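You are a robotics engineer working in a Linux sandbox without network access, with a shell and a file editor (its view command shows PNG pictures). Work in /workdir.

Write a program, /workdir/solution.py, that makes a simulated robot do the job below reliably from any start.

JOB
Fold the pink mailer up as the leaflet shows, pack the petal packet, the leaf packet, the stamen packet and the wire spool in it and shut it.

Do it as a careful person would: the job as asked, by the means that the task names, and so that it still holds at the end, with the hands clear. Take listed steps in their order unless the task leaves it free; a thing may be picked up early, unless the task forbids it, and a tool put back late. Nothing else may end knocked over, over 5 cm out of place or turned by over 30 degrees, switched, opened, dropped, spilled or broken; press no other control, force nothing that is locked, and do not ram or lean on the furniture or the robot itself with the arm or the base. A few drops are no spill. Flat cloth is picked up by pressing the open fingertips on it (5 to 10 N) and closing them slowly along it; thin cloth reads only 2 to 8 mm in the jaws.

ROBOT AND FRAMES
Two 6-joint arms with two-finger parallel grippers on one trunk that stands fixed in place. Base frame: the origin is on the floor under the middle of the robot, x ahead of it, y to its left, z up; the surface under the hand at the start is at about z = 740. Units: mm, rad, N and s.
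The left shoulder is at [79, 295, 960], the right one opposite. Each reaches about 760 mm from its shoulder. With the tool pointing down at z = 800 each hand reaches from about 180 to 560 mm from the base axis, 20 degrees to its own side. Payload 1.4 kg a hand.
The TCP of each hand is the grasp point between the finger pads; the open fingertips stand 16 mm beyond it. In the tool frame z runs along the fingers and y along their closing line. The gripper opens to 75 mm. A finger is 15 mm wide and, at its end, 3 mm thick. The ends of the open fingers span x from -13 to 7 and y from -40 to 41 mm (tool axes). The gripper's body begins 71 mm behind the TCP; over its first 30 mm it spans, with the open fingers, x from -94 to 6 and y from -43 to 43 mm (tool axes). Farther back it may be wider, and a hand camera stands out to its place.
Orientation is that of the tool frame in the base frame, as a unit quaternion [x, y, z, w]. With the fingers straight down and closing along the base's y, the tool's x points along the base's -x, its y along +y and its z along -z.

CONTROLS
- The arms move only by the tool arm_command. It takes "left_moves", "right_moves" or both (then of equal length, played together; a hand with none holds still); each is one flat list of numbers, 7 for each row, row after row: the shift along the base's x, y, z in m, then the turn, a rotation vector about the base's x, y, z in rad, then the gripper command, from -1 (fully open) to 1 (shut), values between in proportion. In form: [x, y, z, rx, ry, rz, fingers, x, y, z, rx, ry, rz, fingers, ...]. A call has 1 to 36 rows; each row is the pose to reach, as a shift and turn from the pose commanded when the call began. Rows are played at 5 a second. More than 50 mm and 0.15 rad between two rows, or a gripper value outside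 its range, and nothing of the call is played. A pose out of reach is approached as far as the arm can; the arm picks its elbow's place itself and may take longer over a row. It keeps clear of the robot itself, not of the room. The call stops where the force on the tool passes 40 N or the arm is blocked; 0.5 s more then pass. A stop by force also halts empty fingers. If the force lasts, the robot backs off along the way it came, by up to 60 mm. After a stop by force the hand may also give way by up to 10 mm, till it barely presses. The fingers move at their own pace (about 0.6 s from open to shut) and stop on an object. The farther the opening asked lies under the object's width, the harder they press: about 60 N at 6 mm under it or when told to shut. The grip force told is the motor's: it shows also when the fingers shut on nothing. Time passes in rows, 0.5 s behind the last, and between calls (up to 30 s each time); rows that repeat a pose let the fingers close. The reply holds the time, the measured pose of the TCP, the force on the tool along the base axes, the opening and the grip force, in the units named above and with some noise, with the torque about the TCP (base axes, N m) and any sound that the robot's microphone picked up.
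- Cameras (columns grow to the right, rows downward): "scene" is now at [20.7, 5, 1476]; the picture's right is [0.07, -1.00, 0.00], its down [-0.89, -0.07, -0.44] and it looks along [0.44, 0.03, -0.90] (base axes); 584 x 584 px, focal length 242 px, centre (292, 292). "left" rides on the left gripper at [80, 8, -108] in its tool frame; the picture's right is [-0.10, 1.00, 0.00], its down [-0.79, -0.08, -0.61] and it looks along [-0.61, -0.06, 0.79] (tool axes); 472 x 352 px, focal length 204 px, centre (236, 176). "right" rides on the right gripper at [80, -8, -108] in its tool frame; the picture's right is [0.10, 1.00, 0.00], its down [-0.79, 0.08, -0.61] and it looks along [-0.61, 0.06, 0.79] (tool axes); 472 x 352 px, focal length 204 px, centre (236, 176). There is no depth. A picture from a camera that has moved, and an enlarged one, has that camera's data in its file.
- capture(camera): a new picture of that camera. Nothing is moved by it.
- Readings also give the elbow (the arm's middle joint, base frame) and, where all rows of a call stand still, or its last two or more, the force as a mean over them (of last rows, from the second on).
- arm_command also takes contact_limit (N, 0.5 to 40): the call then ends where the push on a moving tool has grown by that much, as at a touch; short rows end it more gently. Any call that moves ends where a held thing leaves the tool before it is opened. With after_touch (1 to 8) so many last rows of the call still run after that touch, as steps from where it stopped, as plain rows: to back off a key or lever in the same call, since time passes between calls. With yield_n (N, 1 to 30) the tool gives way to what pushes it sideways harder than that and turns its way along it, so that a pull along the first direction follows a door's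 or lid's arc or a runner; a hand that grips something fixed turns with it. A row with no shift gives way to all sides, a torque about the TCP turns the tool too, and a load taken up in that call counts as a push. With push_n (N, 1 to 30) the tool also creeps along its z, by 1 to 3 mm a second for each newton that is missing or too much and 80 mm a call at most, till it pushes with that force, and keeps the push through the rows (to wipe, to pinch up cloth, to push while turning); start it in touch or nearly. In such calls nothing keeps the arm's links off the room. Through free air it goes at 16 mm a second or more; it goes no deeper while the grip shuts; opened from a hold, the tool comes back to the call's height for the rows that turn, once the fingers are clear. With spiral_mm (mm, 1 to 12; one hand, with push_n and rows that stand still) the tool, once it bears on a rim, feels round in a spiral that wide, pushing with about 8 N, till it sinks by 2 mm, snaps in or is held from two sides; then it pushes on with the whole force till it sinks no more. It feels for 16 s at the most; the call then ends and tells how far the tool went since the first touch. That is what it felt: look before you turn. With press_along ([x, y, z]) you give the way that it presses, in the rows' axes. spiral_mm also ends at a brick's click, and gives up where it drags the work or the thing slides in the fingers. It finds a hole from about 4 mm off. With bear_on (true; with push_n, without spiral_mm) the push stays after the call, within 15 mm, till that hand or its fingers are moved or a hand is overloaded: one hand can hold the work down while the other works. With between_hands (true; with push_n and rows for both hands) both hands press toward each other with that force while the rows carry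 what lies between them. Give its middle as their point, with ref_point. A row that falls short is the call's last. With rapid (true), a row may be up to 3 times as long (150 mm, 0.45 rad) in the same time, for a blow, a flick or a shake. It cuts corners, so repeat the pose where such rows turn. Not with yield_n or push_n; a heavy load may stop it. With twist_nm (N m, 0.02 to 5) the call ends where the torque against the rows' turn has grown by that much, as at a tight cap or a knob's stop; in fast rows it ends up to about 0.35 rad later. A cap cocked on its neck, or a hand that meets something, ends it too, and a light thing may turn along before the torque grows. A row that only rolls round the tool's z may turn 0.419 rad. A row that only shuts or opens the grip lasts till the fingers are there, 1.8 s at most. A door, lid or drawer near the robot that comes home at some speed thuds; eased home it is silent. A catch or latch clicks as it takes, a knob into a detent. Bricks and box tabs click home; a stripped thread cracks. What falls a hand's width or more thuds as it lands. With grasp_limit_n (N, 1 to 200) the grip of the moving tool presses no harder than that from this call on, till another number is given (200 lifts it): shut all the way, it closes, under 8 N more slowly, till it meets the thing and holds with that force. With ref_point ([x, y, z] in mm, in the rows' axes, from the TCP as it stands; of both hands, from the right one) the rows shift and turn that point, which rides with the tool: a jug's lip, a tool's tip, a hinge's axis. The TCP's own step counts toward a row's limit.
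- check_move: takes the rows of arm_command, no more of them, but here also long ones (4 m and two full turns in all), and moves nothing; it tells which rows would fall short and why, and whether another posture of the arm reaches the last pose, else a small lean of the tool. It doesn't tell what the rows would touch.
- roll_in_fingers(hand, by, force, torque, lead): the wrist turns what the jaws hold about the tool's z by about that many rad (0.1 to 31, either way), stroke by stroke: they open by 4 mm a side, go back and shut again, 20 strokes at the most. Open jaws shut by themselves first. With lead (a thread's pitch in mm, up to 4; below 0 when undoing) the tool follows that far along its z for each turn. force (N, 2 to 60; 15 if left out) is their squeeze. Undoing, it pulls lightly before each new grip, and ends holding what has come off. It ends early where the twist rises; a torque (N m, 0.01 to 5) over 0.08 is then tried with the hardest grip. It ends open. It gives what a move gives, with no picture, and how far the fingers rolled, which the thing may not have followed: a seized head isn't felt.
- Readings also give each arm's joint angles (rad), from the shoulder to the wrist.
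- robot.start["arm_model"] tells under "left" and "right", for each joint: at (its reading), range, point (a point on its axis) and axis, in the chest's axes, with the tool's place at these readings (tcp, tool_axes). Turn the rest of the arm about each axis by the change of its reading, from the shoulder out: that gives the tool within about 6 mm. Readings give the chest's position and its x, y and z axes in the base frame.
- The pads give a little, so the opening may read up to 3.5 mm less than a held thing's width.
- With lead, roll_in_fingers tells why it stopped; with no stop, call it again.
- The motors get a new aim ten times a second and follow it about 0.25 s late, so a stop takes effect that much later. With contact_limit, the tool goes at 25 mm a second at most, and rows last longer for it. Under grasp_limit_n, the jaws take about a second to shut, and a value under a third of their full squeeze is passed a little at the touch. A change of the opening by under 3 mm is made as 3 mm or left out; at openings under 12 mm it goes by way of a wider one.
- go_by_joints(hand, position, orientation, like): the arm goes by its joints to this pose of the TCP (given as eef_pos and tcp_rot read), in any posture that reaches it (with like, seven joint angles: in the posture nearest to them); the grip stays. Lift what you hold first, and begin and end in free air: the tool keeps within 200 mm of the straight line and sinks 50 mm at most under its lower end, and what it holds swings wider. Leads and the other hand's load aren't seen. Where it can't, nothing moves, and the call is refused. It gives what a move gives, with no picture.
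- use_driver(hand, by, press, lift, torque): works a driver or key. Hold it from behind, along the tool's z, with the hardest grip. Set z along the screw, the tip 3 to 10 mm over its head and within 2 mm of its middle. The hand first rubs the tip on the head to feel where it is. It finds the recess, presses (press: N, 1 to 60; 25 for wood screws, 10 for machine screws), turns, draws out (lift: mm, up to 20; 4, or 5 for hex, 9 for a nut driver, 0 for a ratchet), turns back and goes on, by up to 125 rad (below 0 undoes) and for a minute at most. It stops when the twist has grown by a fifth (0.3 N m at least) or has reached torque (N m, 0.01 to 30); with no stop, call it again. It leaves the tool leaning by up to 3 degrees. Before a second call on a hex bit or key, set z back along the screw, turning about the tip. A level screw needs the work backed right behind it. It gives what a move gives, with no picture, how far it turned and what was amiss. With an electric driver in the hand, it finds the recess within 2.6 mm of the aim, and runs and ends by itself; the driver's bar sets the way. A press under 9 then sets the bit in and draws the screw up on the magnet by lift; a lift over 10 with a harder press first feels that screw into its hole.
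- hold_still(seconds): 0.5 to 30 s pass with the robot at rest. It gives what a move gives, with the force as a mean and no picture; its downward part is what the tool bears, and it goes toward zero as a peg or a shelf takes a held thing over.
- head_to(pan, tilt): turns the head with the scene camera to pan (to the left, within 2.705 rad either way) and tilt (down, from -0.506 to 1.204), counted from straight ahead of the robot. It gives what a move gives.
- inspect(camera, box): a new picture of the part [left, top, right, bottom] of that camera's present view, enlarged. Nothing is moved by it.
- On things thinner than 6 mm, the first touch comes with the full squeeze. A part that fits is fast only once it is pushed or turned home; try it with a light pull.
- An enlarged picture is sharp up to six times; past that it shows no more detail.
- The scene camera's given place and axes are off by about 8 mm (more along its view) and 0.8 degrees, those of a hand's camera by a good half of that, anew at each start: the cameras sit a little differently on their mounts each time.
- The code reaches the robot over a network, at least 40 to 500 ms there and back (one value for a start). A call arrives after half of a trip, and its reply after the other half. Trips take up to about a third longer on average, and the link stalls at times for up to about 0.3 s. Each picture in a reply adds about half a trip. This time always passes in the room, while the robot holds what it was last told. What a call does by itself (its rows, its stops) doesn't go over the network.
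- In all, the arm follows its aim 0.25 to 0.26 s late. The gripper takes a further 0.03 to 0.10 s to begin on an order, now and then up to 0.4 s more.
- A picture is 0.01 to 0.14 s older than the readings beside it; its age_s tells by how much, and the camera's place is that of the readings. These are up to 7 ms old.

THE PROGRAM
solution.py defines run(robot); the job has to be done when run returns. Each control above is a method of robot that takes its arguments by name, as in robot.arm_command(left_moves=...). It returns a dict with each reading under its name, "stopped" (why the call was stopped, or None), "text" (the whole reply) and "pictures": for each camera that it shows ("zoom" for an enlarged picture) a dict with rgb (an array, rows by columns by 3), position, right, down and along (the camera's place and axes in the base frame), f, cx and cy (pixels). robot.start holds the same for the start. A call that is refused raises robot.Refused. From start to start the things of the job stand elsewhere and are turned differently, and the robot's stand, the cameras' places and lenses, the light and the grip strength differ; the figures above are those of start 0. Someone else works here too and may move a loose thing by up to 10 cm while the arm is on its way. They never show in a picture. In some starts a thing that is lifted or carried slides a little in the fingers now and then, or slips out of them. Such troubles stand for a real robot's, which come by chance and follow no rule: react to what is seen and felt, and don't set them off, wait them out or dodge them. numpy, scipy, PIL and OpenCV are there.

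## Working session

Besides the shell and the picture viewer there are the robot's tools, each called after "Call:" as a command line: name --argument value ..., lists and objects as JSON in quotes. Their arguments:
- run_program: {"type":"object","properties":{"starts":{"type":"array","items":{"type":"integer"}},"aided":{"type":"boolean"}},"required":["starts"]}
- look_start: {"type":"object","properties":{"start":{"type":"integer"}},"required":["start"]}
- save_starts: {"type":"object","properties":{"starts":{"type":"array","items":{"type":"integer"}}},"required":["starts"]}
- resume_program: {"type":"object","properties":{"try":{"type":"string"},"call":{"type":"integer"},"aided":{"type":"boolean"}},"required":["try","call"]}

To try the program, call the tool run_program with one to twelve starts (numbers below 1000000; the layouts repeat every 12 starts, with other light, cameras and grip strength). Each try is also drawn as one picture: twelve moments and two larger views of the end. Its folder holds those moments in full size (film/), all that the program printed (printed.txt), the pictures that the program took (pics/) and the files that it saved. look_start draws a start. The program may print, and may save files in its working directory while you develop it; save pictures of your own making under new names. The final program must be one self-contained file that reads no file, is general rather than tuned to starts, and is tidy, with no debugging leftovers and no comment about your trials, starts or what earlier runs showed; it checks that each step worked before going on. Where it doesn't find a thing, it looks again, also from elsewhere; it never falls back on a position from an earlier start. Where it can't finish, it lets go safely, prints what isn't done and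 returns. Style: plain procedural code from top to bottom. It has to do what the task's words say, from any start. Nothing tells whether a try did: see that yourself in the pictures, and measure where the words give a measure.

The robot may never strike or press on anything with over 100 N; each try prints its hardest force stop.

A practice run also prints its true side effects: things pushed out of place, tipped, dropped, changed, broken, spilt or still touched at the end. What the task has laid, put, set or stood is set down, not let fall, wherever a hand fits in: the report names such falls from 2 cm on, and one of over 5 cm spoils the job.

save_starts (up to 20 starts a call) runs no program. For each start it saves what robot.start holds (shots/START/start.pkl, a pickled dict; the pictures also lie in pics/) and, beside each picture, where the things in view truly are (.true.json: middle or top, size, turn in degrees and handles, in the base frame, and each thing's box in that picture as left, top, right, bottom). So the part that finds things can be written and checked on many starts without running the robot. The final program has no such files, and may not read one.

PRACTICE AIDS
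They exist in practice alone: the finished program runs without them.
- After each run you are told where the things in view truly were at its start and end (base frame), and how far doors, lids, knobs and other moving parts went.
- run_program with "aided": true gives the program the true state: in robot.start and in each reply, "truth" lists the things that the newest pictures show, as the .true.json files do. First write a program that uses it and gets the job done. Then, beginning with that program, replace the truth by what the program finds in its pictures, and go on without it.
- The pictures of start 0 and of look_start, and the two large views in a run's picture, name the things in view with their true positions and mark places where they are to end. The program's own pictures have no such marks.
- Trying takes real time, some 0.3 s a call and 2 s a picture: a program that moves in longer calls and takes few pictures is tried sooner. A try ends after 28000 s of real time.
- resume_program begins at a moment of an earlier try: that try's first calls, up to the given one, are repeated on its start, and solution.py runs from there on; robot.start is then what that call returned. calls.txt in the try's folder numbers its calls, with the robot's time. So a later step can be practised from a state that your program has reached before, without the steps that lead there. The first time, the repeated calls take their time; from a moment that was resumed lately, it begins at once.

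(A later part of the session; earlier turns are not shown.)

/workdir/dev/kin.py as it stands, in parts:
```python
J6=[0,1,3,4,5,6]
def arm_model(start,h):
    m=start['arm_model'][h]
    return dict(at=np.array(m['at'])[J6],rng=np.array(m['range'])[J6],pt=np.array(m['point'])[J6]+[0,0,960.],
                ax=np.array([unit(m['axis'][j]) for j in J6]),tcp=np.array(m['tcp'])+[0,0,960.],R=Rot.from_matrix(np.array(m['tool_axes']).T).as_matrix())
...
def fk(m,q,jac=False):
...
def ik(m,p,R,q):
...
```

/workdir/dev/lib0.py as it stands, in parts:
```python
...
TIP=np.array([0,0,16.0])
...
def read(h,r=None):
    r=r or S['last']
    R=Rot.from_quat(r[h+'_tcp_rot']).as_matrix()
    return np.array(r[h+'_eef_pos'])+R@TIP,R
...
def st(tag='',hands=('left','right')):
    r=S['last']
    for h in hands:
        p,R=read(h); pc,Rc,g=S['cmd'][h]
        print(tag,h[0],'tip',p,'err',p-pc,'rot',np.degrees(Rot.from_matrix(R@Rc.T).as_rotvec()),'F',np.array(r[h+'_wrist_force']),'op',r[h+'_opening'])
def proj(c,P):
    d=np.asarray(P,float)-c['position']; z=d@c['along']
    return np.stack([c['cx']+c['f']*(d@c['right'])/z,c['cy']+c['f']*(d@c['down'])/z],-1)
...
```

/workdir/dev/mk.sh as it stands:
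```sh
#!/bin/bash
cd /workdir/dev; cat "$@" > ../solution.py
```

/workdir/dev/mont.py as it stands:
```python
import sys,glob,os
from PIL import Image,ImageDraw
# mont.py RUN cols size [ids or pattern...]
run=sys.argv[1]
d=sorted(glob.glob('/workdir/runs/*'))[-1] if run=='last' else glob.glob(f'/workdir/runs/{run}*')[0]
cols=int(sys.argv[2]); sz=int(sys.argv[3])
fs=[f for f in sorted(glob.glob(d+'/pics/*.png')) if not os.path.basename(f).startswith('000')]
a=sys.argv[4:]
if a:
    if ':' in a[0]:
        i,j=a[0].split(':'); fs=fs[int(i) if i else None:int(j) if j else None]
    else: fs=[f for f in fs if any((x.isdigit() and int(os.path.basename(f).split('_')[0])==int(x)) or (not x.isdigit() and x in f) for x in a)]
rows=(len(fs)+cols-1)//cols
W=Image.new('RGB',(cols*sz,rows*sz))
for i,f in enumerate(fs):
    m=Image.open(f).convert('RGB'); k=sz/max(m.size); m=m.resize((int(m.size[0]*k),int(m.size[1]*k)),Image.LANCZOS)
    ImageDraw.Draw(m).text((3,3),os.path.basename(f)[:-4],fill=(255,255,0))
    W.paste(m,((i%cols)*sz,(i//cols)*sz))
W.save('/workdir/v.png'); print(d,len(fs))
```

```bash
cd /workdir/dev; cat > plot.py <<'E'
import numpy as np, cv2
def plots(series,cols,fn='/workdir/v.png',w=400,h=250):
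    rows=(len(series)+cols-1)//cols; W=np.full((rows*h,cols*w,3),255,np.uint8)
    C=[(200,0,0),(0,0,220),(0,150,0),(0,150,200),(150,0,150),(0,0,0)]
    for i,(title,ss) in enumerate(series):
        im=W[(i//cols)*h:(i//cols+1)*h,(i%cols)*w:(i%cols+1)*w]
        X=np.concatenate([s[0] for s in ss]);Y=np.concatenate([s[1] for s in ss])
        x0,x1,y0,y1=X.min(),X.max(),Y.min(),Y.max()
        f=lambda x,y:(int(10+(x-x0)/(x1-x0+1e-9)*(w-20)),int(h-10-(y-y0)/(y1-y0+1e-9)*(h-35)))
        cv2.line(im,f(x0,0),f(x1,0),(200,200,200))
        for k,s in enumerate(ss):
            P=[f(x,y) for x,y in zip(s[0],s[1])]
            for p in P: cv2.circle(im,p,2,C[k%6],-1)
            if len(s)>2: cv2.polylines(im,[np.array(P)],False,C[k%6])
        cv2.putText(im,f'{title} x[{x0:.3g},{x1:.3g}] y[{y0:.3g},{y1:.3g}]',(3,14),0,0.42,(0,0,0))
        cv2.rectangle(im,(0,0),(w-1,h-1),(128,128,128))
    cv2.imwrite(fn,W)
E
cat > a2.py <<'E'
exec(open('lib0.py').read()); exec(open('kin.py').read())
import pickle; from plot import plots
ser=[]
for s in (0,1):
  am,log=pickle.load(open(f'../runs/004_start{s}/log.pkl','rb'))
  for h in('left','right'):
    m=arm_model({'arm_model':am},h); Q=[];QC=[];E=[]
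    for l in log:
        r=l['r']; q=np.array(r[h+'_joint angles'])[J6]; p,R=read(h,r); pf,Rf=fk(m,q)
        E.append(np.r_[p-pf,np.degrees(Rot.from_matrix(R@Rf.T).as_rotvec())])
        qc,e=ik(m,*l['cmd'][h][:2],q); Q.append(q); QC.append(qc)
    E=np.array(E);Q=np.array(Q);QC=np.array(QC); print(s,h,'fk err',np.round(E.mean(0),2).tolist(),np.round(E.std(0),2).tolist())
    tags=np.array([l['tag'] for l in log]); ln=np.array([t.startswith('line') for t in tags]); rd=tags=='rand'; hd=tags=='hold'
    print('  hold drift',np.round(np.abs(Q[hd]-Q[np.roll(hd,-1)]).mean(0)*1000,1))
    d=np.diff(QC,axis=0,prepend=QC[:1])*1000; L=(QC-Q)*1000
    if (s,h) in((0,'left'),(1,'right')):
      for j in range(6): ser.append((f'{s}{h[0]} j{j} line',[(QC[ln,j]*1000,L[ln,j],1)]))
      for j in range(6): ser.append((f'{s}{h[0]} j{j} rand',[(d[rd,j],L[rd,j])]))
    print('  rand lag +',[round(L[rd&(d[:,j]>50),j].mean(),1) for j in range(6)],'-',[round(L[rd&(d[:,j]<-50),j].mean(),1) for j in range(6)],'sd',[round(L[rd&(d[:,j]>50),j].std(),1) for j in range(6)])
plots(ser,6,w=300,h=220)
E
python3 a2.py | sed 's/np.float64//g'
```

```text
0 left fk err [0.05, -0.0, 0.05, -0.01, -0.0, 0.01] [0.27, 0.25, 0.22, 0.06, 0.07, 0.06]
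  hold drift [0.3 0.8 1.7 5.8 4.  8.4]
  rand lag + [(2.7), (56.0), (-24.2), (67.9), (12.5), (33.2)] - [(-0.0), (1.8), (-91.4), (6.9), (-22.3), (-6.1)] sd [(7.0), (46.2), (51.6), (39.3), (11.9), (17.0)]
0 right fk err [0.03, 0.08, -0.02, -0.0, -0.01, -0.0] [0.27, 0.23, 0.21, 0.05, 0.06, 0.07]
  hold drift [1.1 0.9 1.7 8.9 4.8 4.7]
  rand lag + [(5.2), (20.1), (10.8), (19.7), (18.1), (15.8)] - [(-5.3), (-16.3), (-17.0), (-17.7), (-16.1), (-14.9)] sd [(3.2), (4.0), (5.5), (10.1), (6.1), (7.5)]
1 left fk err [0.01, -0.11, -0.04, -0.01, -0.01, 0.0] [0.3, 0.25, 0.22, 0.05, 0.08, 0.06]
  hold drift [0.5 0.6 1.4 5.2 4.  6.9]
  rand lag + [(5.2), (57.9), (-25.3), (65.7), (13.5), (36.8)] - [(-0.3), (2.1), (-91.7), (8.9), (-22.7), (-4.9)] sd [(6.9), (44.7), (52.2), (43.0), (10.9), (16.5)]
1 right fk err [0.03, 0.01, 0.03, 0.0, 0.01, -0.0] [0.28, 0.23, 0.22, 0.06, 0.07, 0.06]
  hold drift [1.  1.3 2.4 9.  5.2 5.1]
  rand lag + [(5.5), (19.9), (11.7), (19.1), (16.5), (13.8)] - [(-5.7), (-19.0), (-15.6), (-14.8), (-13.8), (-16.1)] sd [(3.7), (3.9), (4.0), (9.3), (6.3), (8.5)]
```

View /workdir/v.png

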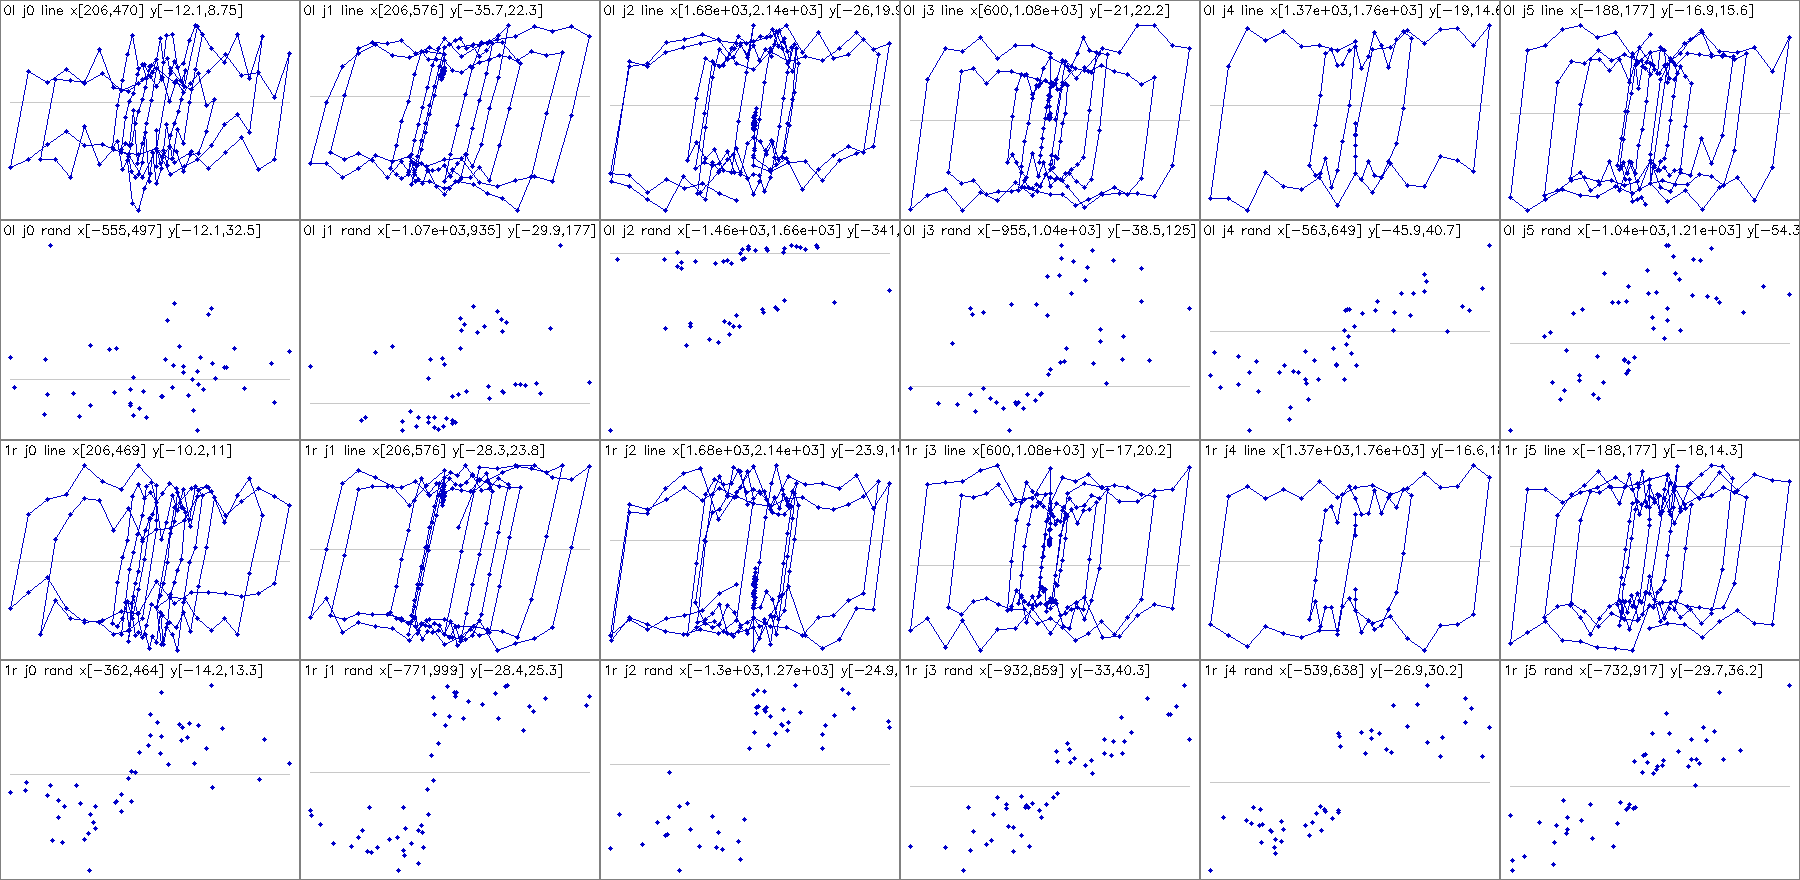

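```bash
cd /workdir/dev; cat > a3.py <<'E'
exec(open('lib0.py').read()); exec(open('kin.py').read())
import pickle; from plot import plots
np.set_printoptions(precision=2)
for s in (0,1):
  am,log=pickle.load(open(f'../runs/004_start{s}/log.pkl','rb'))
  for h in('left','right'):
    m=arm_model({'arm_model':am},h); Q=[];QC=[];T=[]
    for l in log:
        if not l['tag'].startswith('line'): continue
        r=l['r']; q=np.array(r[h+'_joint angles'])[J6]; p,R,J,_=fk(m,q,True)
        qc,e=ik(m,*l['cmd'][h][:2],q); Q.append(q); QC.append(qc)
        F=np.array(r[h+'_wrist_force']); M=np.array(r[h+'_ft_torque'])+np.cross(-R@TIP/1000,F)
        T.append(-(J[:3].T@F/1000+J[3:].T@M))
    Q=np.array(Q);QC=np.array(QC);T=np.array(T);L=QC-Q
    print(s,h,'kp',np.array([np.polyfit(L[:,j],T[:,j],1)[0] for j in range(6)]),'corr',np.array([np.corrcoef(L[:,j],T[:,j])[0,1] for j in range(6)]))
    d=np.diff(Q,axis=0,prepend=Q[:1])
    print('   +',np.array([L[d[:,j]>.004,j].mean() for j in range(6)])*1000,'-',np.array([L[d[:,j]<-.004,j].mean() for j in range(6)])*1000,'sd',np.array([L[d[:,j]>.004,j].std() for j in range(6)])*1000)
# rectify blank
import json
c=json.load(open('../runs/002_start0/pics/006_zoom.json')); c={k:np.array(v) for k,v in c.items()}
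im=cv2.imread('../runs/002_start0/pics/006_zoom.png')
k=3; X,Y=np.meshgrid(np.arange(-250,250,1/k),np.arange(310,-140,-1/k))
a=np.radians(-88.8); P=np.stack([365+X*np.cos(a)-Y*np.sin(a),81+X*np.sin(a)+Y*np.cos(a),X*0+743],-1)
uv=proj(c,P).astype(np.float32)-0.5
o=cv2.remap(im,uv[...,0],uv[...,1],cv2.INTER_CUBIC)
for x in range(-250,251,50): cv2.line(o,((x+250)*k,0),((x+250)*k,20),(255,255,255)); cv2.putText(o,str(x),((x+250)*k,35),0,.5,(255,255,255))
for y in range(-100,301,50): cv2.line(o,(0,(310-y)*k),(20,(310-y)*k),(255,255,255)); cv2.putText(o,str(y),(22,(310-y)*k),0,.5,(255,255,255))
cv2.imwrite('../v.png',o)
E
python3 a3.py
```

```text
0 left kp [ 15.86 -10.99  73.67 -45.5   -3.99   4.01] corr [ 0.42 -0.46  0.91 -0.74 -0.28  0.73]
   + [ 3.47 14.43 13.61 12.17 10.3   9.77] - [ -5.57 -24.13 -15.27 -14.86 -12.59 -11.81] sd [2.05 3.63 3.06 4.28 4.75 2.5 ]
0 right kp [ 20.58 -10.76  69.11 -45.92  -2.27   4.18] corr [ 0.62 -0.47  0.88 -0.76 -0.18  0.73]
   + [ 6.56 18.26 11.92 13.37 14.21 12.52] - [ -5.47 -19.72 -17.89 -14.25 -13.57 -10.45] sd [2.37 3.18 3.82 3.79 3.47 2.42]
1 left kp [ 21.22  -9.06  76.05 -57.05  -3.24   4.26] corr [ 0.6  -0.45  0.91 -0.77 -0.24  0.8 ]
   + [ 5.62 17.91 11.9  10.5  12.78 13.52] - [ -4.69 -22.44 -16.2  -11.39 -12.65 -13.07] sd [1.99 4.23 2.5  4.05 2.49 3.96]
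1 right kp [ 20.53 -10.34  80.25 -58.13  -2.97   4.56] corr [ 0.6  -0.5   0.91 -0.76 -0.23  0.76]
   + [ 6.83 19.33 10.12 13.67 12.71  9.46] - [ -5.67 -21.95 -17.55  -9.55 -11.32 -11.96] sd [1.95 2.57 2.95 2.83 2.43 2.34]
```

View /workdir/v.png

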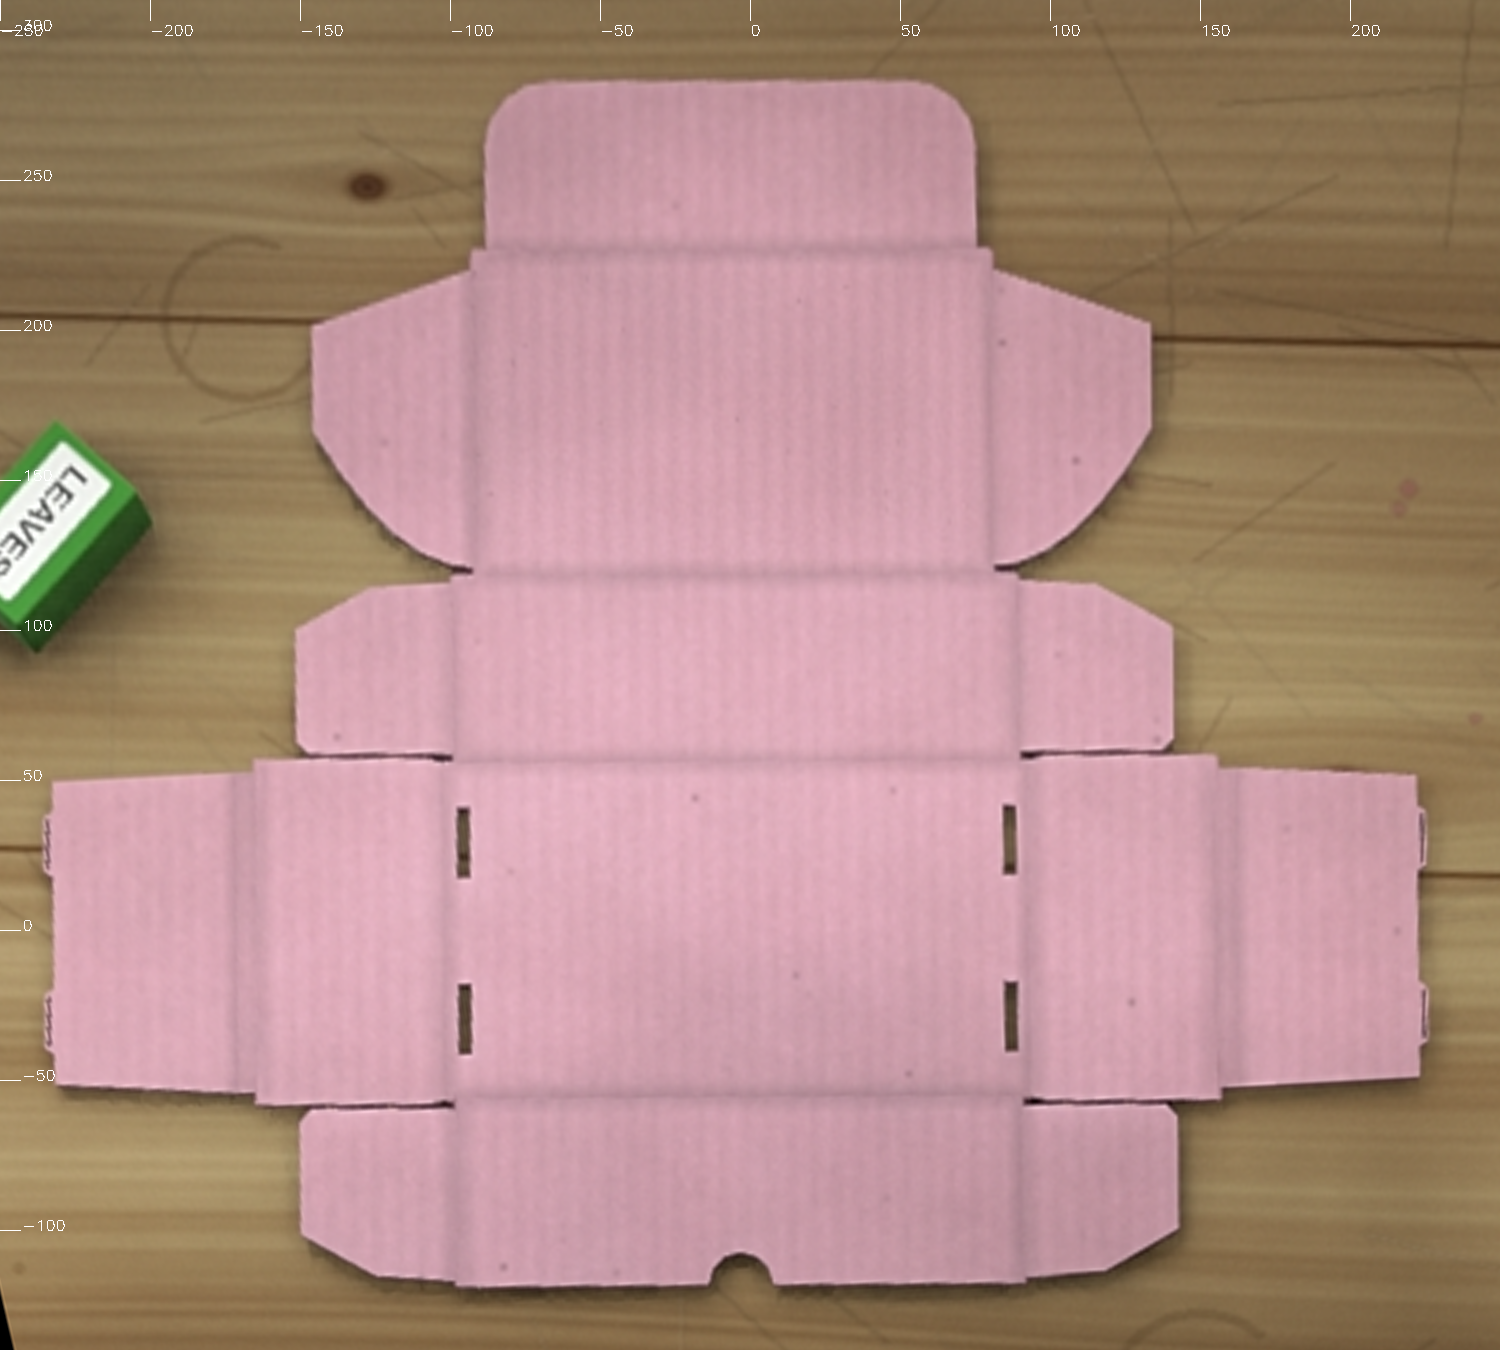

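```bash
cd /workdir/dev; cat > a4.py <<'E'
import json,glob,numpy as np,collections
np.set_printoptions(precision=1,suppress=True)
acc=collections.defaultdict(list)
for s in range(12):
    seen={}
    for f in glob.glob(f'../shots/{s}/pics/*.true.json'):
        for t in json.load(open(f))['things']: seen[t['name']]=t
    c=np.array(seen['pink mailer']['centre'][:2]); a=np.radians(seen['pink mailer']['yaw'])
    if 'pink mailer left inner wall' in seen and 'pink mailer right inner wall' in seen:
        d=np.array(seen['pink mailer right inner wall']['centre'])-seen['pink mailer left inner wall']['centre']; a=np.arctan2(d[1],d[0])
    R=np.array([[np.cos(a),np.sin(a)],[-np.sin(a),np.cos(a)]])
    for n,t in seen.items():
        if 'pivot' in t:
            v=np.r_[R@(t['pivot'][:2]-c),R@(t['centre'][:2]-c),R@(t.get('handles',[t['centre']])[0][:2]-c)]
            if 'left' in n: v[::2]*=-1
            acc[n.replace('left ','').replace('right ','')].append(v)
for n,v in acc.items(): print(n,len(v),np.mean(v,0))
E
python3 a4.py
```

```text
pink mailer outer wall 20 [ 98.3   0.1 130.   -0.2 130.   -0.2]
pink mailer wall top 18 [161.2  -0.2 164.8   0.1 164.8   0.1]
pink mailer front ear 18 [ 94.8 -88.9 120.  -86.8 139.4 -83. ]
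pink mailer inner wall 14 [168.   -0.2 199.2   0.1 222.4   0. ]
pink mailer back ear 15 [ 94.8  88.9 119.9  86.6 139.2  82.7]
pink mailer front wall 10 [  0.1 -56.7   0.1 -87.8   0.1 -87.8]
pink mailer lid 5 [ -0.  119.5  -0.1 174.6  -0.1 174.6]
pink mailer tuck flap 3 [ -0.  229.6   0.2 257.4   0.5 277.5]
pink mailer lid wing 10 [ 86.8 172.8 110.2 174.8 132.9 186.4]
pink mailer back wall 7 [ 0.2 56.4  0.1 88.2  0.1 88.2]
```

```bash
cd /workdir/dev; cat > lib1.py <<'E'
import numpy as np, cv2
from scipy.spatial.transform import Rotation as Rot
np.set_printoptions(precision=1, suppress=True, linewidth=200)
TABLE=740.0
TIP=np.array([0,0,16.0])
HANDS=('left','right')
KP=np.array([80,80,80,10,10,10.])
BAND=np.array([5.5,20,14.5,12,12,11.5])/1000
BIAS=np.array([0,-2,-2,0,0,0])/1000
S={}
def V(*a): return np.array(a,float)
def unit(v): v=np.asarray(v,float); return v/np.linalg.norm(v)
def rot(axis,deg): return Rot.from_rotvec(unit(axis)*np.radians(deg)).as_matrix()
def rvec(R): return Rot.from_matrix(R).as_rotvec()
def down(az=0):
    return rot([0,0,1],az)@np.diag([-1.,1,-1])
def frame(z,y):
    z=unit(z); y=np.asarray(y,float); y=unit(y-z*(y@z)); return np.column_stack([np.cross(y,z),y,z])
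exec_kin=None
E
cat kin.py >> lib1.py; cat >> lib1.py <<'E'
def read(h,r=None):
    r=r or S['last']
    R=Rot.from_quat(r[h+'_tcp_rot']).as_matrix()
    return np.array(r[h+'_eef_pos'])+R@TIP,R
def joints(h): return np.array(S['last'][h+'_joint angles'])[J6]
def init(robot,model=None):
    S['robot']=robot; S['last']=robot.start
    for h in HANDS:
        m=arm_model(model or robot.start,h); q=joints(h); p,R=read(h)
        S[h]=dict(m=m,qc=q.copy(),cmd=(p,R),qd=q.copy(),p=p,R=R,g=robot.start[h+'_opening'],F=V(0,0,0),s=np.zeros(6))
def expand(h,way,speed):
    a=S[h]; out=[]; p0,R0,g0,F0,q=a['p'],a['R'],a['g'],a['F'],a['qd']
    for w in way:
        p,R,g,F=np.asarray(w.get('p',p0),float),w.get('R',R0),w.get('g',g0),np.asarray(w.get('F',F0),float)
        rv=rvec(R@R0.T); sp=w.get('v',speed)
        n=w.get('n') or int(max(1,np.ceil(np.linalg.norm(p-p0)/sp),np.ceil(np.linalg.norm(rv)/min(0.13,sp*0.008))))
        for k in range(1,n+1):
            pk,Rk=p0+(p-p0)*k/n,Rot.from_rotvec(rv*k/n).as_matrix()@R0
            q,e=ik(a['m'],pk,Rk,q)
            if e>2 and k==n: print('UNREACHABLE',h,pk,round(e))
            out.append(dict(qd=q,p=pk,R=Rk,g=g,F=F0+(F-F0)*k/n))
        p0,R0,g0,F0=p,R,g,F
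    return out
def compensate(h,rows):
    a=S[h]; q=a['qd']; s=a['s'].copy(); m=a['m']
    for r in rows:
        s=np.clip(s+(r['qd']-q)/0.0015,-1,1); q=r['qd']
        J=fk(m,q,True)[2]
        r['s']=s; r['qc']=np.clip(q+s*BAND+BIAS+J[:3].T@r['F']/1000/KP,m['rng'][:,0]+0.02,m['rng'][:,1]-0.02)
def tcp(c): return c[0]-c[1]@TIP
def play(rows,**kw):
    n=max(len(v) for v in rows.values())
    for h in rows: rows[h]+=[dict(rows[h][-1]) for _ in range(n-len(rows[h]))]; compensate(h,rows[h])
    fine={h:[] for h in rows}
    for i in range(n):
        prev={h:(fine[h][-1] if fine[h] else S[h]) for h in rows}; k=1
        for h in rows:
            c=rows[h][i]['cmd']=fk(S[h]['m'],rows[h][i]['qc'])
            k=max(k,np.linalg.norm(tcp(c)-tcp(prev[h]['cmd']))/46,np.linalg.norm(rvec(c[1]@prev[h]['cmd'][1].T))/0.14)
        k=int(np.ceil(k))
        for h in rows:
            for j in range(1,k):
                qc=prev[h]['qc']+(rows[h][i]['qc']-prev[h]['qc'])*j/k
                fine[h].append(dict(rows[h][i],qc=qc,cmd=fk(S[h]['m'],qc)))
            fine[h].append(rows[h][i])
    for i in range(0,len(fine[h]),36):
        args={}
        for h in rows:
            c0=S[h]['cmd']
            args[h+'_moves']=[float(x) for r in fine[h][i:i+36] for x in [*(tcp(r['cmd'])-tcp(c0))/1000,*rvec(r['cmd'][1]@c0[1].T),np.clip(1-2*r['g']/75,-1,1)]]
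        r=S['last']=S['robot'].arm_command(**args,**kw)
        for h in rows: S[h].update(fine[h][i:i+36][-1])
        if r['stopped']: print('STOP',r['stopped'])
        if r['text'][:6]!='time_s': print('NOTE',r['text'].split('time_s')[0])
        if 'sound' in r['text'] or 'heard' in r['text']: print('SOUND',r['text'].splitlines()[-1])
    return r
def move(left=None,right=None,speed=30,**kw):
    return play({h:expand(h,w if isinstance(w,list) else [w],speed) for h,w in(('left',left),('right',right)) if w is not None},**kw)
W=dict
def force(h):
    a=S[h]; q=joints(h); J=fk(a['m'],q,True)[2][:3]/1000
    w=1/(KP*BAND)
    return np.linalg.lstsq(J.T*w[:,None],(a['qc']-BIAS-a['s']*BAND-q)*KP*w,rcond=None)[0]
def st(tag='',hands=HANDS):
    r=S['last']
    for h in hands:
        p,R=read(h); a=S[h]
        print(tag,h[0],'tip',p,'err',p-a['p'],'rot',np.degrees(rvec(R@a['R'].T)),'F',force(h),'op',r[h+'_opening'])
def proj(c,P):
    d=np.asarray(P,float)-c['position']; z=d@c['along']
    return np.stack([c['cx']+c['f']*(d@c['right'])/z,c['cy']+c['f']*(d@c['down'])/z],-1)
def zoom(P,mm):
    if 'scene' not in S: S['scene']=S['robot'].start['pictures'].get('scene') or S['robot'].capture(camera='scene')['pictures']['scene']
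    c=S['scene']
    u,v=proj(c,P); s=mm*c['f']/np.linalg.norm(np.asarray(P)-c['position'])/2
    r=S['robot'].inspect(camera='scene',box=[int(u-s),int(v-s),int(u+s),int(v+s)])
    return r
def angles(r):
    print('   ',{t['name'].replace('pink mailer ',''):t['now'] for t in r.get('truth',[]) if 'now' in t and abs(t['now'])>0.5},[(t['centre'],t['yaw'],t['tilt']) for t in r.get('truth',[]) if t['name']=='pink mailer'])
E
cat > e3.py <<'E'
import pickle
def run(robot):
    init(robot); log=[]
    rng=np.random.default_rng(2)
    t=[t for t in robot.start['truth'] if t['name']=='pink mailer'][0]; C=np.array(t['centre'])
    park={'left':W(p=V(280,380,900),R=down(0),g=0),'right':W(p=V(280,-380,900),R=down(0),g=0)}
    move(**park); st()
    log.append(dict(tag='blank',pic=zoom(C+[60,0,0],560)['pictures']['zoom'],truth=t))
    for h,s in(('left',-1),('right',1)):
        i=0
        while i<12:
            p=C+[0,0,25]+rng.uniform([-90,-80,0],[70,80,70])+[0,-s*40,0]
            R=Rot.from_rotvec(rng.uniform(-1,1,3)*[.55,.55,0]).as_matrix()@down(30*s+rng.uniform(-80,80))
            q,e=ik(S[h]['m'],p,R,S[h]['qd'])
            if e>1 or (np.minimum(q-S[h]['m']['rng'][:,0],S[h]['m']['rng'][:,1]-q)<0.15).any() or q[2]<0.5: continue
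            i+=1
            move(**{h:[W(p=p+[0,0,40],R=R),W(p=p,v=12),W()]}); st(i,[h])
            r=robot.capture(camera=h); z=zoom(p,110)
            log.append(dict(tag=h,pic=r['pictures'][h],zoom=z['pictures']['zoom'],r={k:v for k,v in r.items() if k not in('text','pictures','truth')},s=S[h]['s']))
        move(**{h:[W(p=p+[0,0,60]),park[h]]})
    pickle.dump((robot.start['arm_model'],log),open('log.pkl','wb'))
E
./mk.sh lib1.py e3.py
```

```text
(no output)
```

Call:
run_program --starts '[0,5]' --aided true

```text
start 0: the program ran to its end; ended at 135 s after 76 calls; force stops 0; side effects: none; picture: runs/005_start0/film.png
truly, at the start (base frame, mm): pink mailer middle [365.0, 81.0, 741.0], turned -89.0 degrees; petal packet middle [385.0, 404.0, 749.0], turned -99.0 degrees; pink mailer inside top [369.0, 81.0, 743.0], turned -89.0 degrees; leaf packet middle [489.0, 312.0, 748.0], turned 140.0 degrees; stamen packet middle [276.0, -341.0, 748.0], turned 123.0 degrees; wire spool middle [445.0, -329.0, 748.0], turned -89.0 degrees; pink mailer left outer wall middle [362.0, 211.0, 741.0], turned to -0.0 degrees (shut 90.0, open 0.0); pink mailer left wall top middle [361.0, 246.0, 741.0], turned to 0.0 degrees (shut 90.0, open 0.0); pink mailer left front ear middle [276.0, 199.0, 741.0], turned to -0.0 degrees (shut 90.0, open 0.0); pink mailer left inner wall middle [361.0, 280.0, 741.0], turned to 0.0 degrees (shut 90.0, open 0.0); pink mailer left back ear middle [449.0, 203.0, 741.0], turned to 0.0 degrees (shut 90.0, open 0.0); pink mailer right front ear middle [282.0, -41.0, 741.0], turned to -0.0 degrees (shut 90.0, open 0.0); pink mailer front wall middle [278.0, 79.0, 741.0], turned to 0.0 degrees (shut 90.0, open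 0.0); pink mailer right wall top middle [369.0, -84.0, 741.0], turned to 0.0 degrees (shut 90.0, open 0.0); pink mailer right outer wall middle [368.0, -49.0, 741.0], turned to -0.0 degrees (shut 90.0, open 0.0); pink mailer right inner wall middle [370.0, -118.0, 741.0], turned to 0.0 degrees (shut 90.0, open 0.0)
truly, at the end (base frame, mm): pink mailer middle [365.0, 81.0, 741.0], turned -89.0 degrees; petal packet middle [385.0, 404.0, 749.0], turned -99.0 degrees; pink mailer inside top [369.0, 81.0, 743.0], turned -89.0 degrees; leaf packet middle [489.0, 312.0, 748.0], turned 140.0 degrees; stamen packet middle [276.0, -341.0, 748.0], turned 123.0 degrees; wire spool middle [445.0, -329.0, 748.0], turned -89.0 degrees; pink mailer left inner wall middle [361.0, 280.0, 741.0], turned to 0.0 degrees (shut 90.0, open 0.0); pink mailer left wall top middle [361.0, 246.0, 741.0], turned to 0.0 degrees (shut 90.0, open 0.0); pink mailer left front ear middle [276.0, 199.0, 741.0], turned to -0.0 degrees (shut 90.0, open 0.0); pink mailer left outer wall middle [362.0, 211.0, 741.0], turned to -0.0 degrees (shut 90.0, open 0.0); pink mailer left back ear middle [449.0, 203.0, 741.0], turned to 0.0 degrees (shut 90.0, open 0.0); pink mailer right inner wall middle [370.0, -118.0, 741.0], turned to 0.0 degrees (shut 90.0, open 0.0); pink mailer front wall middle [278.0, 79.0, 741.0], turned to 0.0 degrees (shut 90.0, open 0.0); pink mailer right wall top middle [369.0, -84.0, 741.0], turned to 0.0 degrees (shut 90.0, open 0.0); pink mailer left lid wing middle [537.0, 195.0, 741.0], turned to 0.0 degrees (shut 90.0, open 0.0); pink mailer right front ear middle [282.0, -41.0, 741.0], turned to -0.0 degrees (shut 90.0, open 0.0)
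truly, parts that move: pink mailer left outer wall turns from 90 (shut) to 0 (open) degrees: -0 at the start, -0 to -0 on the way, -0 at the end; pink mailer left wall top turns from 90 (shut) to 0 (open) degrees: 0 at the start, 0 to 0 on the way, 0 at the end; pink mailer left front ear turns from 90 (shut) to 0 (open) degrees: -0 at the start, -0 to -0 on the way, -0 at the end; pink mailer left inner wall turns from 90 (shut) to 0 (open) degrees: 0 at the start, 0 to 0 on the way, 0 at the end; pink mailer left back ear turns from 90 (shut) to 0 (open) degrees: 0 at the start, 0 to 0 on the way, 0 at the end; pink mailer right front ear turns from 90 (shut) to 0 (open) degrees: -0 at the start, -0 to -0 on the way, -0 at the end; pink mailer front wall turns from 90 (shut) to 0 (open) degrees: 0 at the start, 0 to 0 on the way, 0 at the end; pink mailer right wall top turns from 90 (shut) to 0 (open) degrees: 0 at the start, 0 to 0 on the way, 0 at the end
 l tip [280.3 379.6 898.6] err [ 0.3 -0.4 -1.4] rot [-0.2  0.1 -0.1] F [ 0.1 -0.   0.8] op 0.0
 r tip [ 275.4 -380.4  898.4] err [-4.6 -0.4 -1.6] rot [-0.2  1.  -1. ] F [0.7 0.3 2.1] op 0.0
1 l tip [313.1  86.7 821.4] err [-3.7 -2.  -1.6] rot [ 0.2  0.5 -0.5] F [0.7 1.  3.6] op 0.0
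2 l tip [281.4  86.2 809.6] err [-2.4  1.2 -2.4] rot [0.2 0.3 0. ] F [-0.2  0.1  1.5] op 0.0
3 l tip [342.2 144.  833.4] err [-0.5  1.7 -0.3] rot [ 0.1  0.1 -0.3] F [-0.2 -0.5  1.1] op 0.0
4 l tip [358.3 186.2 819.3] err [ 1.6  2.6 -1. ] rot [0.3 0.2 0.3] F [-1.4 -0.9 -1.9] op 0.0
5 l tip [288.7  57.6 779.8] err [-3.4 -0.1 -0.3] rot [ 0.1 -0.1 -0.6] F [ 0.7 -0.3  1.6] op 0.0
6 l tip [339.1 125.3 807.1] err [-0.9  1.6 -0.4] rot [0.4 0.4 0.2] F [ 0.2 -0.5  0.6] op 0.0
7 l tip [408.2 121.4 812.3] err [ 0.5  0.7 -2.2] rot [ 0.  -0.2 -0. ] F [-0.4 -0.   1.3] op 0.0
8 l tip [278.6 154.  796.7] err [-2.6  0.7 -1.2] rot [0.2 0.4 0.6] F [ 0.9 -0.2  1.5] op 0.0
9 l tip [366.8 166.  791.3] err [-2.9  2.4 -3.2] rot [ 0.4  0.5 -0.1] F [ 0.  -0.4 -0.2] op 0.0
10 l tip [289.5  44.  823. ] err [-3.5 -0.2 -1.3] rot [ 0.3  0.5 -0.3] F [0.6 0.9 2. ] op 0.0
11 l tip [355.3 194.  818.1] err [-0.4  3.  -0.4] rot [0.4 0.2 0.3] F [-0.2 -0.6 -0.9] op 0.0
12 l tip [308.2 153.1 802.4] err [-3.   1.9 -2.5] rot [ 0.3  0.6 -0. ] F [ 0.3 -0.7 -0.5] op 0.0
1 r tip [273.5   7.7 765.7] err [-3.5 -0.7 -1. ] rot [-0.4  0.5  0.4] F [ 1.9  0.7 -2.3] op 0.0
2 r tip [344.8  12.2 769.5] err [-1.5  0.3  0.1] rot [-0.1  0.2 -0.1] F [ 0.2 -0.  -0.2] op 0.0
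3 r tip [296.5  -6.  796.8] err [-2.2 -0.6 -0. ] rot [ 0.1 -0.1  0.3] F [ 0.  -0.1  0.7] op 0.0
4 r tip [348.9  67.5 830.6] err [ 0.9 -0.5  1.3] rot [ 0.  -0.4  0.1] F [-0.2  0.1 -0.1] op 0.0
5 r tip [372.4 -27.1 784. ] err [-0.9 -1.9  0.1] rot [-0.1  0.  -0.4] F [-0.1  0.1  0.3] op 0.0
6 r tip [281.7 102.  805.5] err [-0.4 -0.2  0.4] rot [-0.1  0.  -0. ] F [ 0.1  0.3 -0.5] op 0.0
7 r tip [291.3 -39.9 827.8] err [-0.6 -1.4 -1.7] rot [-0.4  0.2 -0. ] F [0.  0.2 0.2] op 0.0
8 r tip [406.  -22.4 833.5] err [ 0.1 -2.2 -0.2] rot [-0.2  0.3 -0.3] F [ 0.2  0.9 -1.1] op 0.0
9 r tip [385.9 -24.7 798.8] err [-0.7  0.4 -0.1] rot [-0.1 -0.5  0.1] F [-0.2 -0.1  0.5] op 0.0
10 r tip [430.4   6.4 786.8] err [-0.3  2.6  2.6] rot [0.1 0.1 0.5] F [ 0.6 -0.2 -1.1] op 0.0
11 r tip [291.5  -9.1 770.7] err [-1.3 -1.4  0.1] rot [-0.2 -0.2 -0.2] F [-0.  -0.2  0.6] op 0.0
12 r tip [389.5 107.9 786.7] err [-1.9  1.6  1.8] rot [ 0.1  0.1 -0.1] F [ 0.6  0.2 -1. ] op 0.0

start 5: the program ran to its end; ended at 105 s after 76 calls; force stops 0; side effects: none; picture: runs/005_start5/film.png
truly, at the start (base frame, mm): pink mailer middle [375.0, 28.0, 741.0], turned -63.0 degrees; petal packet middle [414.0, 375.0, 749.0], turned 166.0 degrees; pink mailer inside top [379.0, 29.0, 743.0], turned -63.0 degrees; leaf packet middle [560.0, 277.0, 748.0], turned -22.0 degrees; stamen packet middle [419.0, -349.0, 748.0], turned -17.0 degrees; wire spool middle [609.0, -137.0, 748.0], turned 54.0 degrees; pink mailer left wall top middle [300.0, 174.0, 741.0], turned to 0.0 degrees (shut 90.0, open 0.0); pink mailer left inner wall middle [284.0, 205.0, 741.0], turned to 0.0 degrees (shut 90.0, open 0.0); pink mailer left outer wall middle [315.0, 143.0, 741.0], turned to -0.0 degrees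 (shut 90.0, open 0.0); pink mailer left back ear middle [397.0, 174.0, 741.0], turned to 0.0 degrees (shut 90.0, open 0.0); pink mailer left front ear middle [243.0, 95.0, 741.0], turned to -0.0 degrees (shut 90.0, open 0.0); pink mailer left lid wing middle [480.0, 206.0, 741.0], turned to 0.0 degrees (shut 90.0, open 0.0); pink mailer right front ear middle [353.0, -119.0, 741.0], turned to -0.0 degrees (shut 90.0, open 0.0); pink mailer back wall middle [453.0, 68.0, 741.0], turned to -0.0 degrees (shut 90.0, open 0.0); pink mailer front wall middle [297.0, -13.0, 741.0], turned to 0.0 degrees (shut 90.0, open 0.0); pink mailer right outer wall middle [435.0, -88.0, 741.0], turned to -0.0 degrees (shut 90.0, open 0.0)
truly, at the end (base frame, mm): pink mailer middle [375.0, 28.0, 741.0], turned -63.0 degrees; petal packet middle [414.0, 375.0, 749.0], turned 166.0 degrees; pink mailer inside top [379.0, 29.0, 743.0], turned -63.0 degrees; leaf packet middle [560.0, 277.0, 748.0], turned -22.0 degrees; stamen packet middle [419.0, -349.0, 748.0], turned -17.0 degrees; wire spool middle [609.0, -137.0, 748.0], turned 54.0 degrees; pink mailer left inner wall middle [284.0, 205.0, 741.0], turned to 0.0 degrees (shut 90.0, open 0.0); pink mailer left wall top middle [300.0, 174.0, 741.0], turned to 0.0 degrees (shut 90.0, open 0.0); pink mailer right front ear middle [353.0, -119.0, 741.0], turned to -0.0 degrees (shut 90.0, open 0.0); pink mailer left back ear middle [397.0, 174.0, 741.0], turned to 0.0 degrees (shut 90.0, open 0.0); pink mailer left outer wall middle [315.0, 143.0, 741.0], turned to -0.0 degrees (shut 90.0, open 0.0); pink mailer right inner wall middle [466.0, -149.0, 741.0], turned to 0.0 degrees (shut 90.0, open 0.0); pink mailer left lid wing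 middle [480.0, 206.0, 741.0], turned to 0.0 degrees (shut 90.0, open 0.0); pink mailer right wall top middle [451.0, -119.0, 741.0], turned to 0.0 degrees (shut 90.0, open 0.0); pink mailer left front ear middle [243.0, 95.0, 741.0], turned to -0.0 degrees (shut 90.0, open 0.0); pink mailer right outer wall middle [435.0, -88.0, 741.0], turned to -0.0 degrees (shut 90.0, open 0.0)
truly, parts that move: pink mailer left wall top turns from 90 (shut) to 0 (open) degrees: 0 at the start, 0 to 0 on the way, 0 at the end; pink mailer left inner wall turns from 90 (shut) to 0 (open) degrees: 0 at the start, 0 to 0 on the way, 0 at the end; pink mailer left outer wall turns from 90 (shut) to 0 (open) degrees: -0 at the start, -0 to -0 on the way, -0 at the end; pink mailer left back ear turns from 90 (shut) to 0 (open) degrees: 0 at the start, 0 to 0 on the way, 0 at the end; pink mailer left front ear turns from 90 (shut) to 0 (open) degrees: -0 at the start, -0 to -0 on the way, -0 at the end; pink mailer left lid wing turns from 90 (shut) to 0 (open) degrees: 0 at the start, 0 to 0 on the way, 0 at the end; pink mailer right front ear turns from 90 (shut) to 0 (open) degrees: -0 at the start, -0 to -0 on the way, -0 at the end; pink mailer back wall turns from 90 (shut) to 0 (open) degrees: -0 at the start, -0 to -0 on the way, -0 at the end
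 l tip [280.9 380.7 899.3] err [ 0.9  0.7 -0.7] rot [ 0.3 -0.5  0.1] F [-0.2 -0.2  1.3] op 0.0
 r tip [ 276.8 -382.4  898.3] err [-3.2 -2.4 -1.7] rot [-0.5  0.6 -1.3] F [0.6 0.6 2.5] op 0.0
1 l tip [324.8  36.7 822.9] err [-2.1  0.9 -0.1] rot [ 0.1  0.  -0.1] F [0.1 0.3 1.2] op 0.0
2 l tip [292.   33.5 811. ] err [-1.9  1.5 -1. ] rot [0.2 0.1 0.2] F [-0.2  0.   0.9] op 0.0
3 l tip [352.3  90.7 833.9] err [-0.3  1.4  0.2] rot [ 0.1 -0.2  0.1] F [-0.2 -0.1  0.2] op 0.0
4 l tip [349.5  70.5 807.6] err [-0.6 -0.2  0. ] rot [-0.1 -0.3  0.4] F [0.  0.1 0.4] op 0.0
5 l tip [417.4  67.7 814.5] err [-0.3  0.   0.1] rot [ 0.1 -0.1 -0. ] F [-0.1  0.1  0. ] op 0.0
6 l tip [376.8 112.9 792.1] err [-3.   2.4 -2.4] rot [0.6 0.4 0.1] F [-0.3 -0.   1.3] op 0.0
7 l tip [299.9  -8.6 824. ] err [-3.1  0.2 -0.3] rot [ 0.5  0.2 -0.2] F [0.6 1.  2.7] op 0.0
8 l tip [365.5 138.7 817.9] err [-0.1  0.7 -0.6] rot [0.2 0.  0.2] F [ 0.  -0.1  0.2] op 0.0
9 l tip [318.6  99.8 802.9] err [-2.7  1.5 -2. ] rot [0.4 0.7 0.1] F [0.2 0.  0.7] op 0.0
10 l tip [285.1  34.4 800.5] err [-2.  -1.1 33.8] rot [-0.4  0.3 -0.6] F [  5.3  -1.1 -13.6] op 0.0
11 l tip [357.   36.8 809.3] err [ 0.6 -2.1 39.8] rot [-0.1  0.6 -0. ] F [  7.7  -2.9 -18.4] op 0.0
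12 l tip [308.9  20.6 835.5] err [ 0.2 -1.  38.7] rot [0.2 0.3 0.1] F [ 1.8 -6.  -9.9] op 0.0
1 r tip [356.7  16.1 830. ] err [-1.4  1.2  0.7] rot [-0.1 -0.2  0.1] F [ 0.3 -0.3  1.3] op 0.0
2 r tip [382.6 -79.7 784.3] err [-0.7 -1.5  0.4] rot [ 0.   0.3 -0.1] F [0.1 0.1 0.3] op 0.0
3 r tip [289.9  48.8 803.8] err [-2.2 -0.5 -1.3] rot [-0.4  0.   0. ] F [-0.  -0.4  1.2] op 0.0
4 r tip [300.8 -93.5 827.4] err [-1.1 -2.  -2.1] rot [-0.2  0.4 -0.2] F [-0.3 -0.2  1.3] op 0.0
5 r tip [415.5 -75.  833. ] err [-0.4 -1.9 -0.8] rot [-0.1 -0.  -0.2] F [-0.1  0.5 -0.7] op 0.0
6 r tip [395.7 -77.5 799.7] err [-0.9  0.6  0.8] rot [-0.1 -0.1  0.2] F [ 0.1 -0.1 -0.3] op 0.0
7 r tip [322.6 -68.3 794. ] err [-1.  -0.9  0.7] rot [ 0.  -0.1  0.1] F [0.4 0.  1. ] op 0.0
8 r tip [439.6 -48.8 784.4] err [-1.   0.3  0.3] rot [0.1 0.2 0.1] F [0.2 0.1 0.2] op 0.0
9 r tip [302.3 -62.3 770. ] err [-0.6 -1.6 -0.6] rot [-0.1 -0.  -0.2] F [-0.2  0.   0.2] op 0.0
10 r tip [399.1  54.1 784.8] err [-2.4  0.8 -0.1] rot [-0.1  0.   0.4] F [ 0.3 -0.1 -0.6] op 0.0
11 r tip [440.9 -38.6 812.3] err [ 0.2 -1.9 -0.7] rot [-0.1  0.4 -0.1] F [-0.3  0.1  1.2] op 0.0
12 r tip [438.9 -65.4 778.2] err [ 0.9 -0.6  1.5] rot [-0.  -0.2 -0.1] F [-0.1  0.1  0.1] op 0.0
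```

```bash
cd /workdir; ls -la runs/005*/*.pkl; python3 dev/mont.py 005_start0 6 300 1:25
```

```text
-rw-r--r-- 1 agent agent 37564186 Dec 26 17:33 runs/005_start0/log.pkl
-rw-r--r-- 1 agent agent 37564186 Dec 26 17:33 runs/005_start5/log.pkl
/workdir/runs/005_start0 24
```

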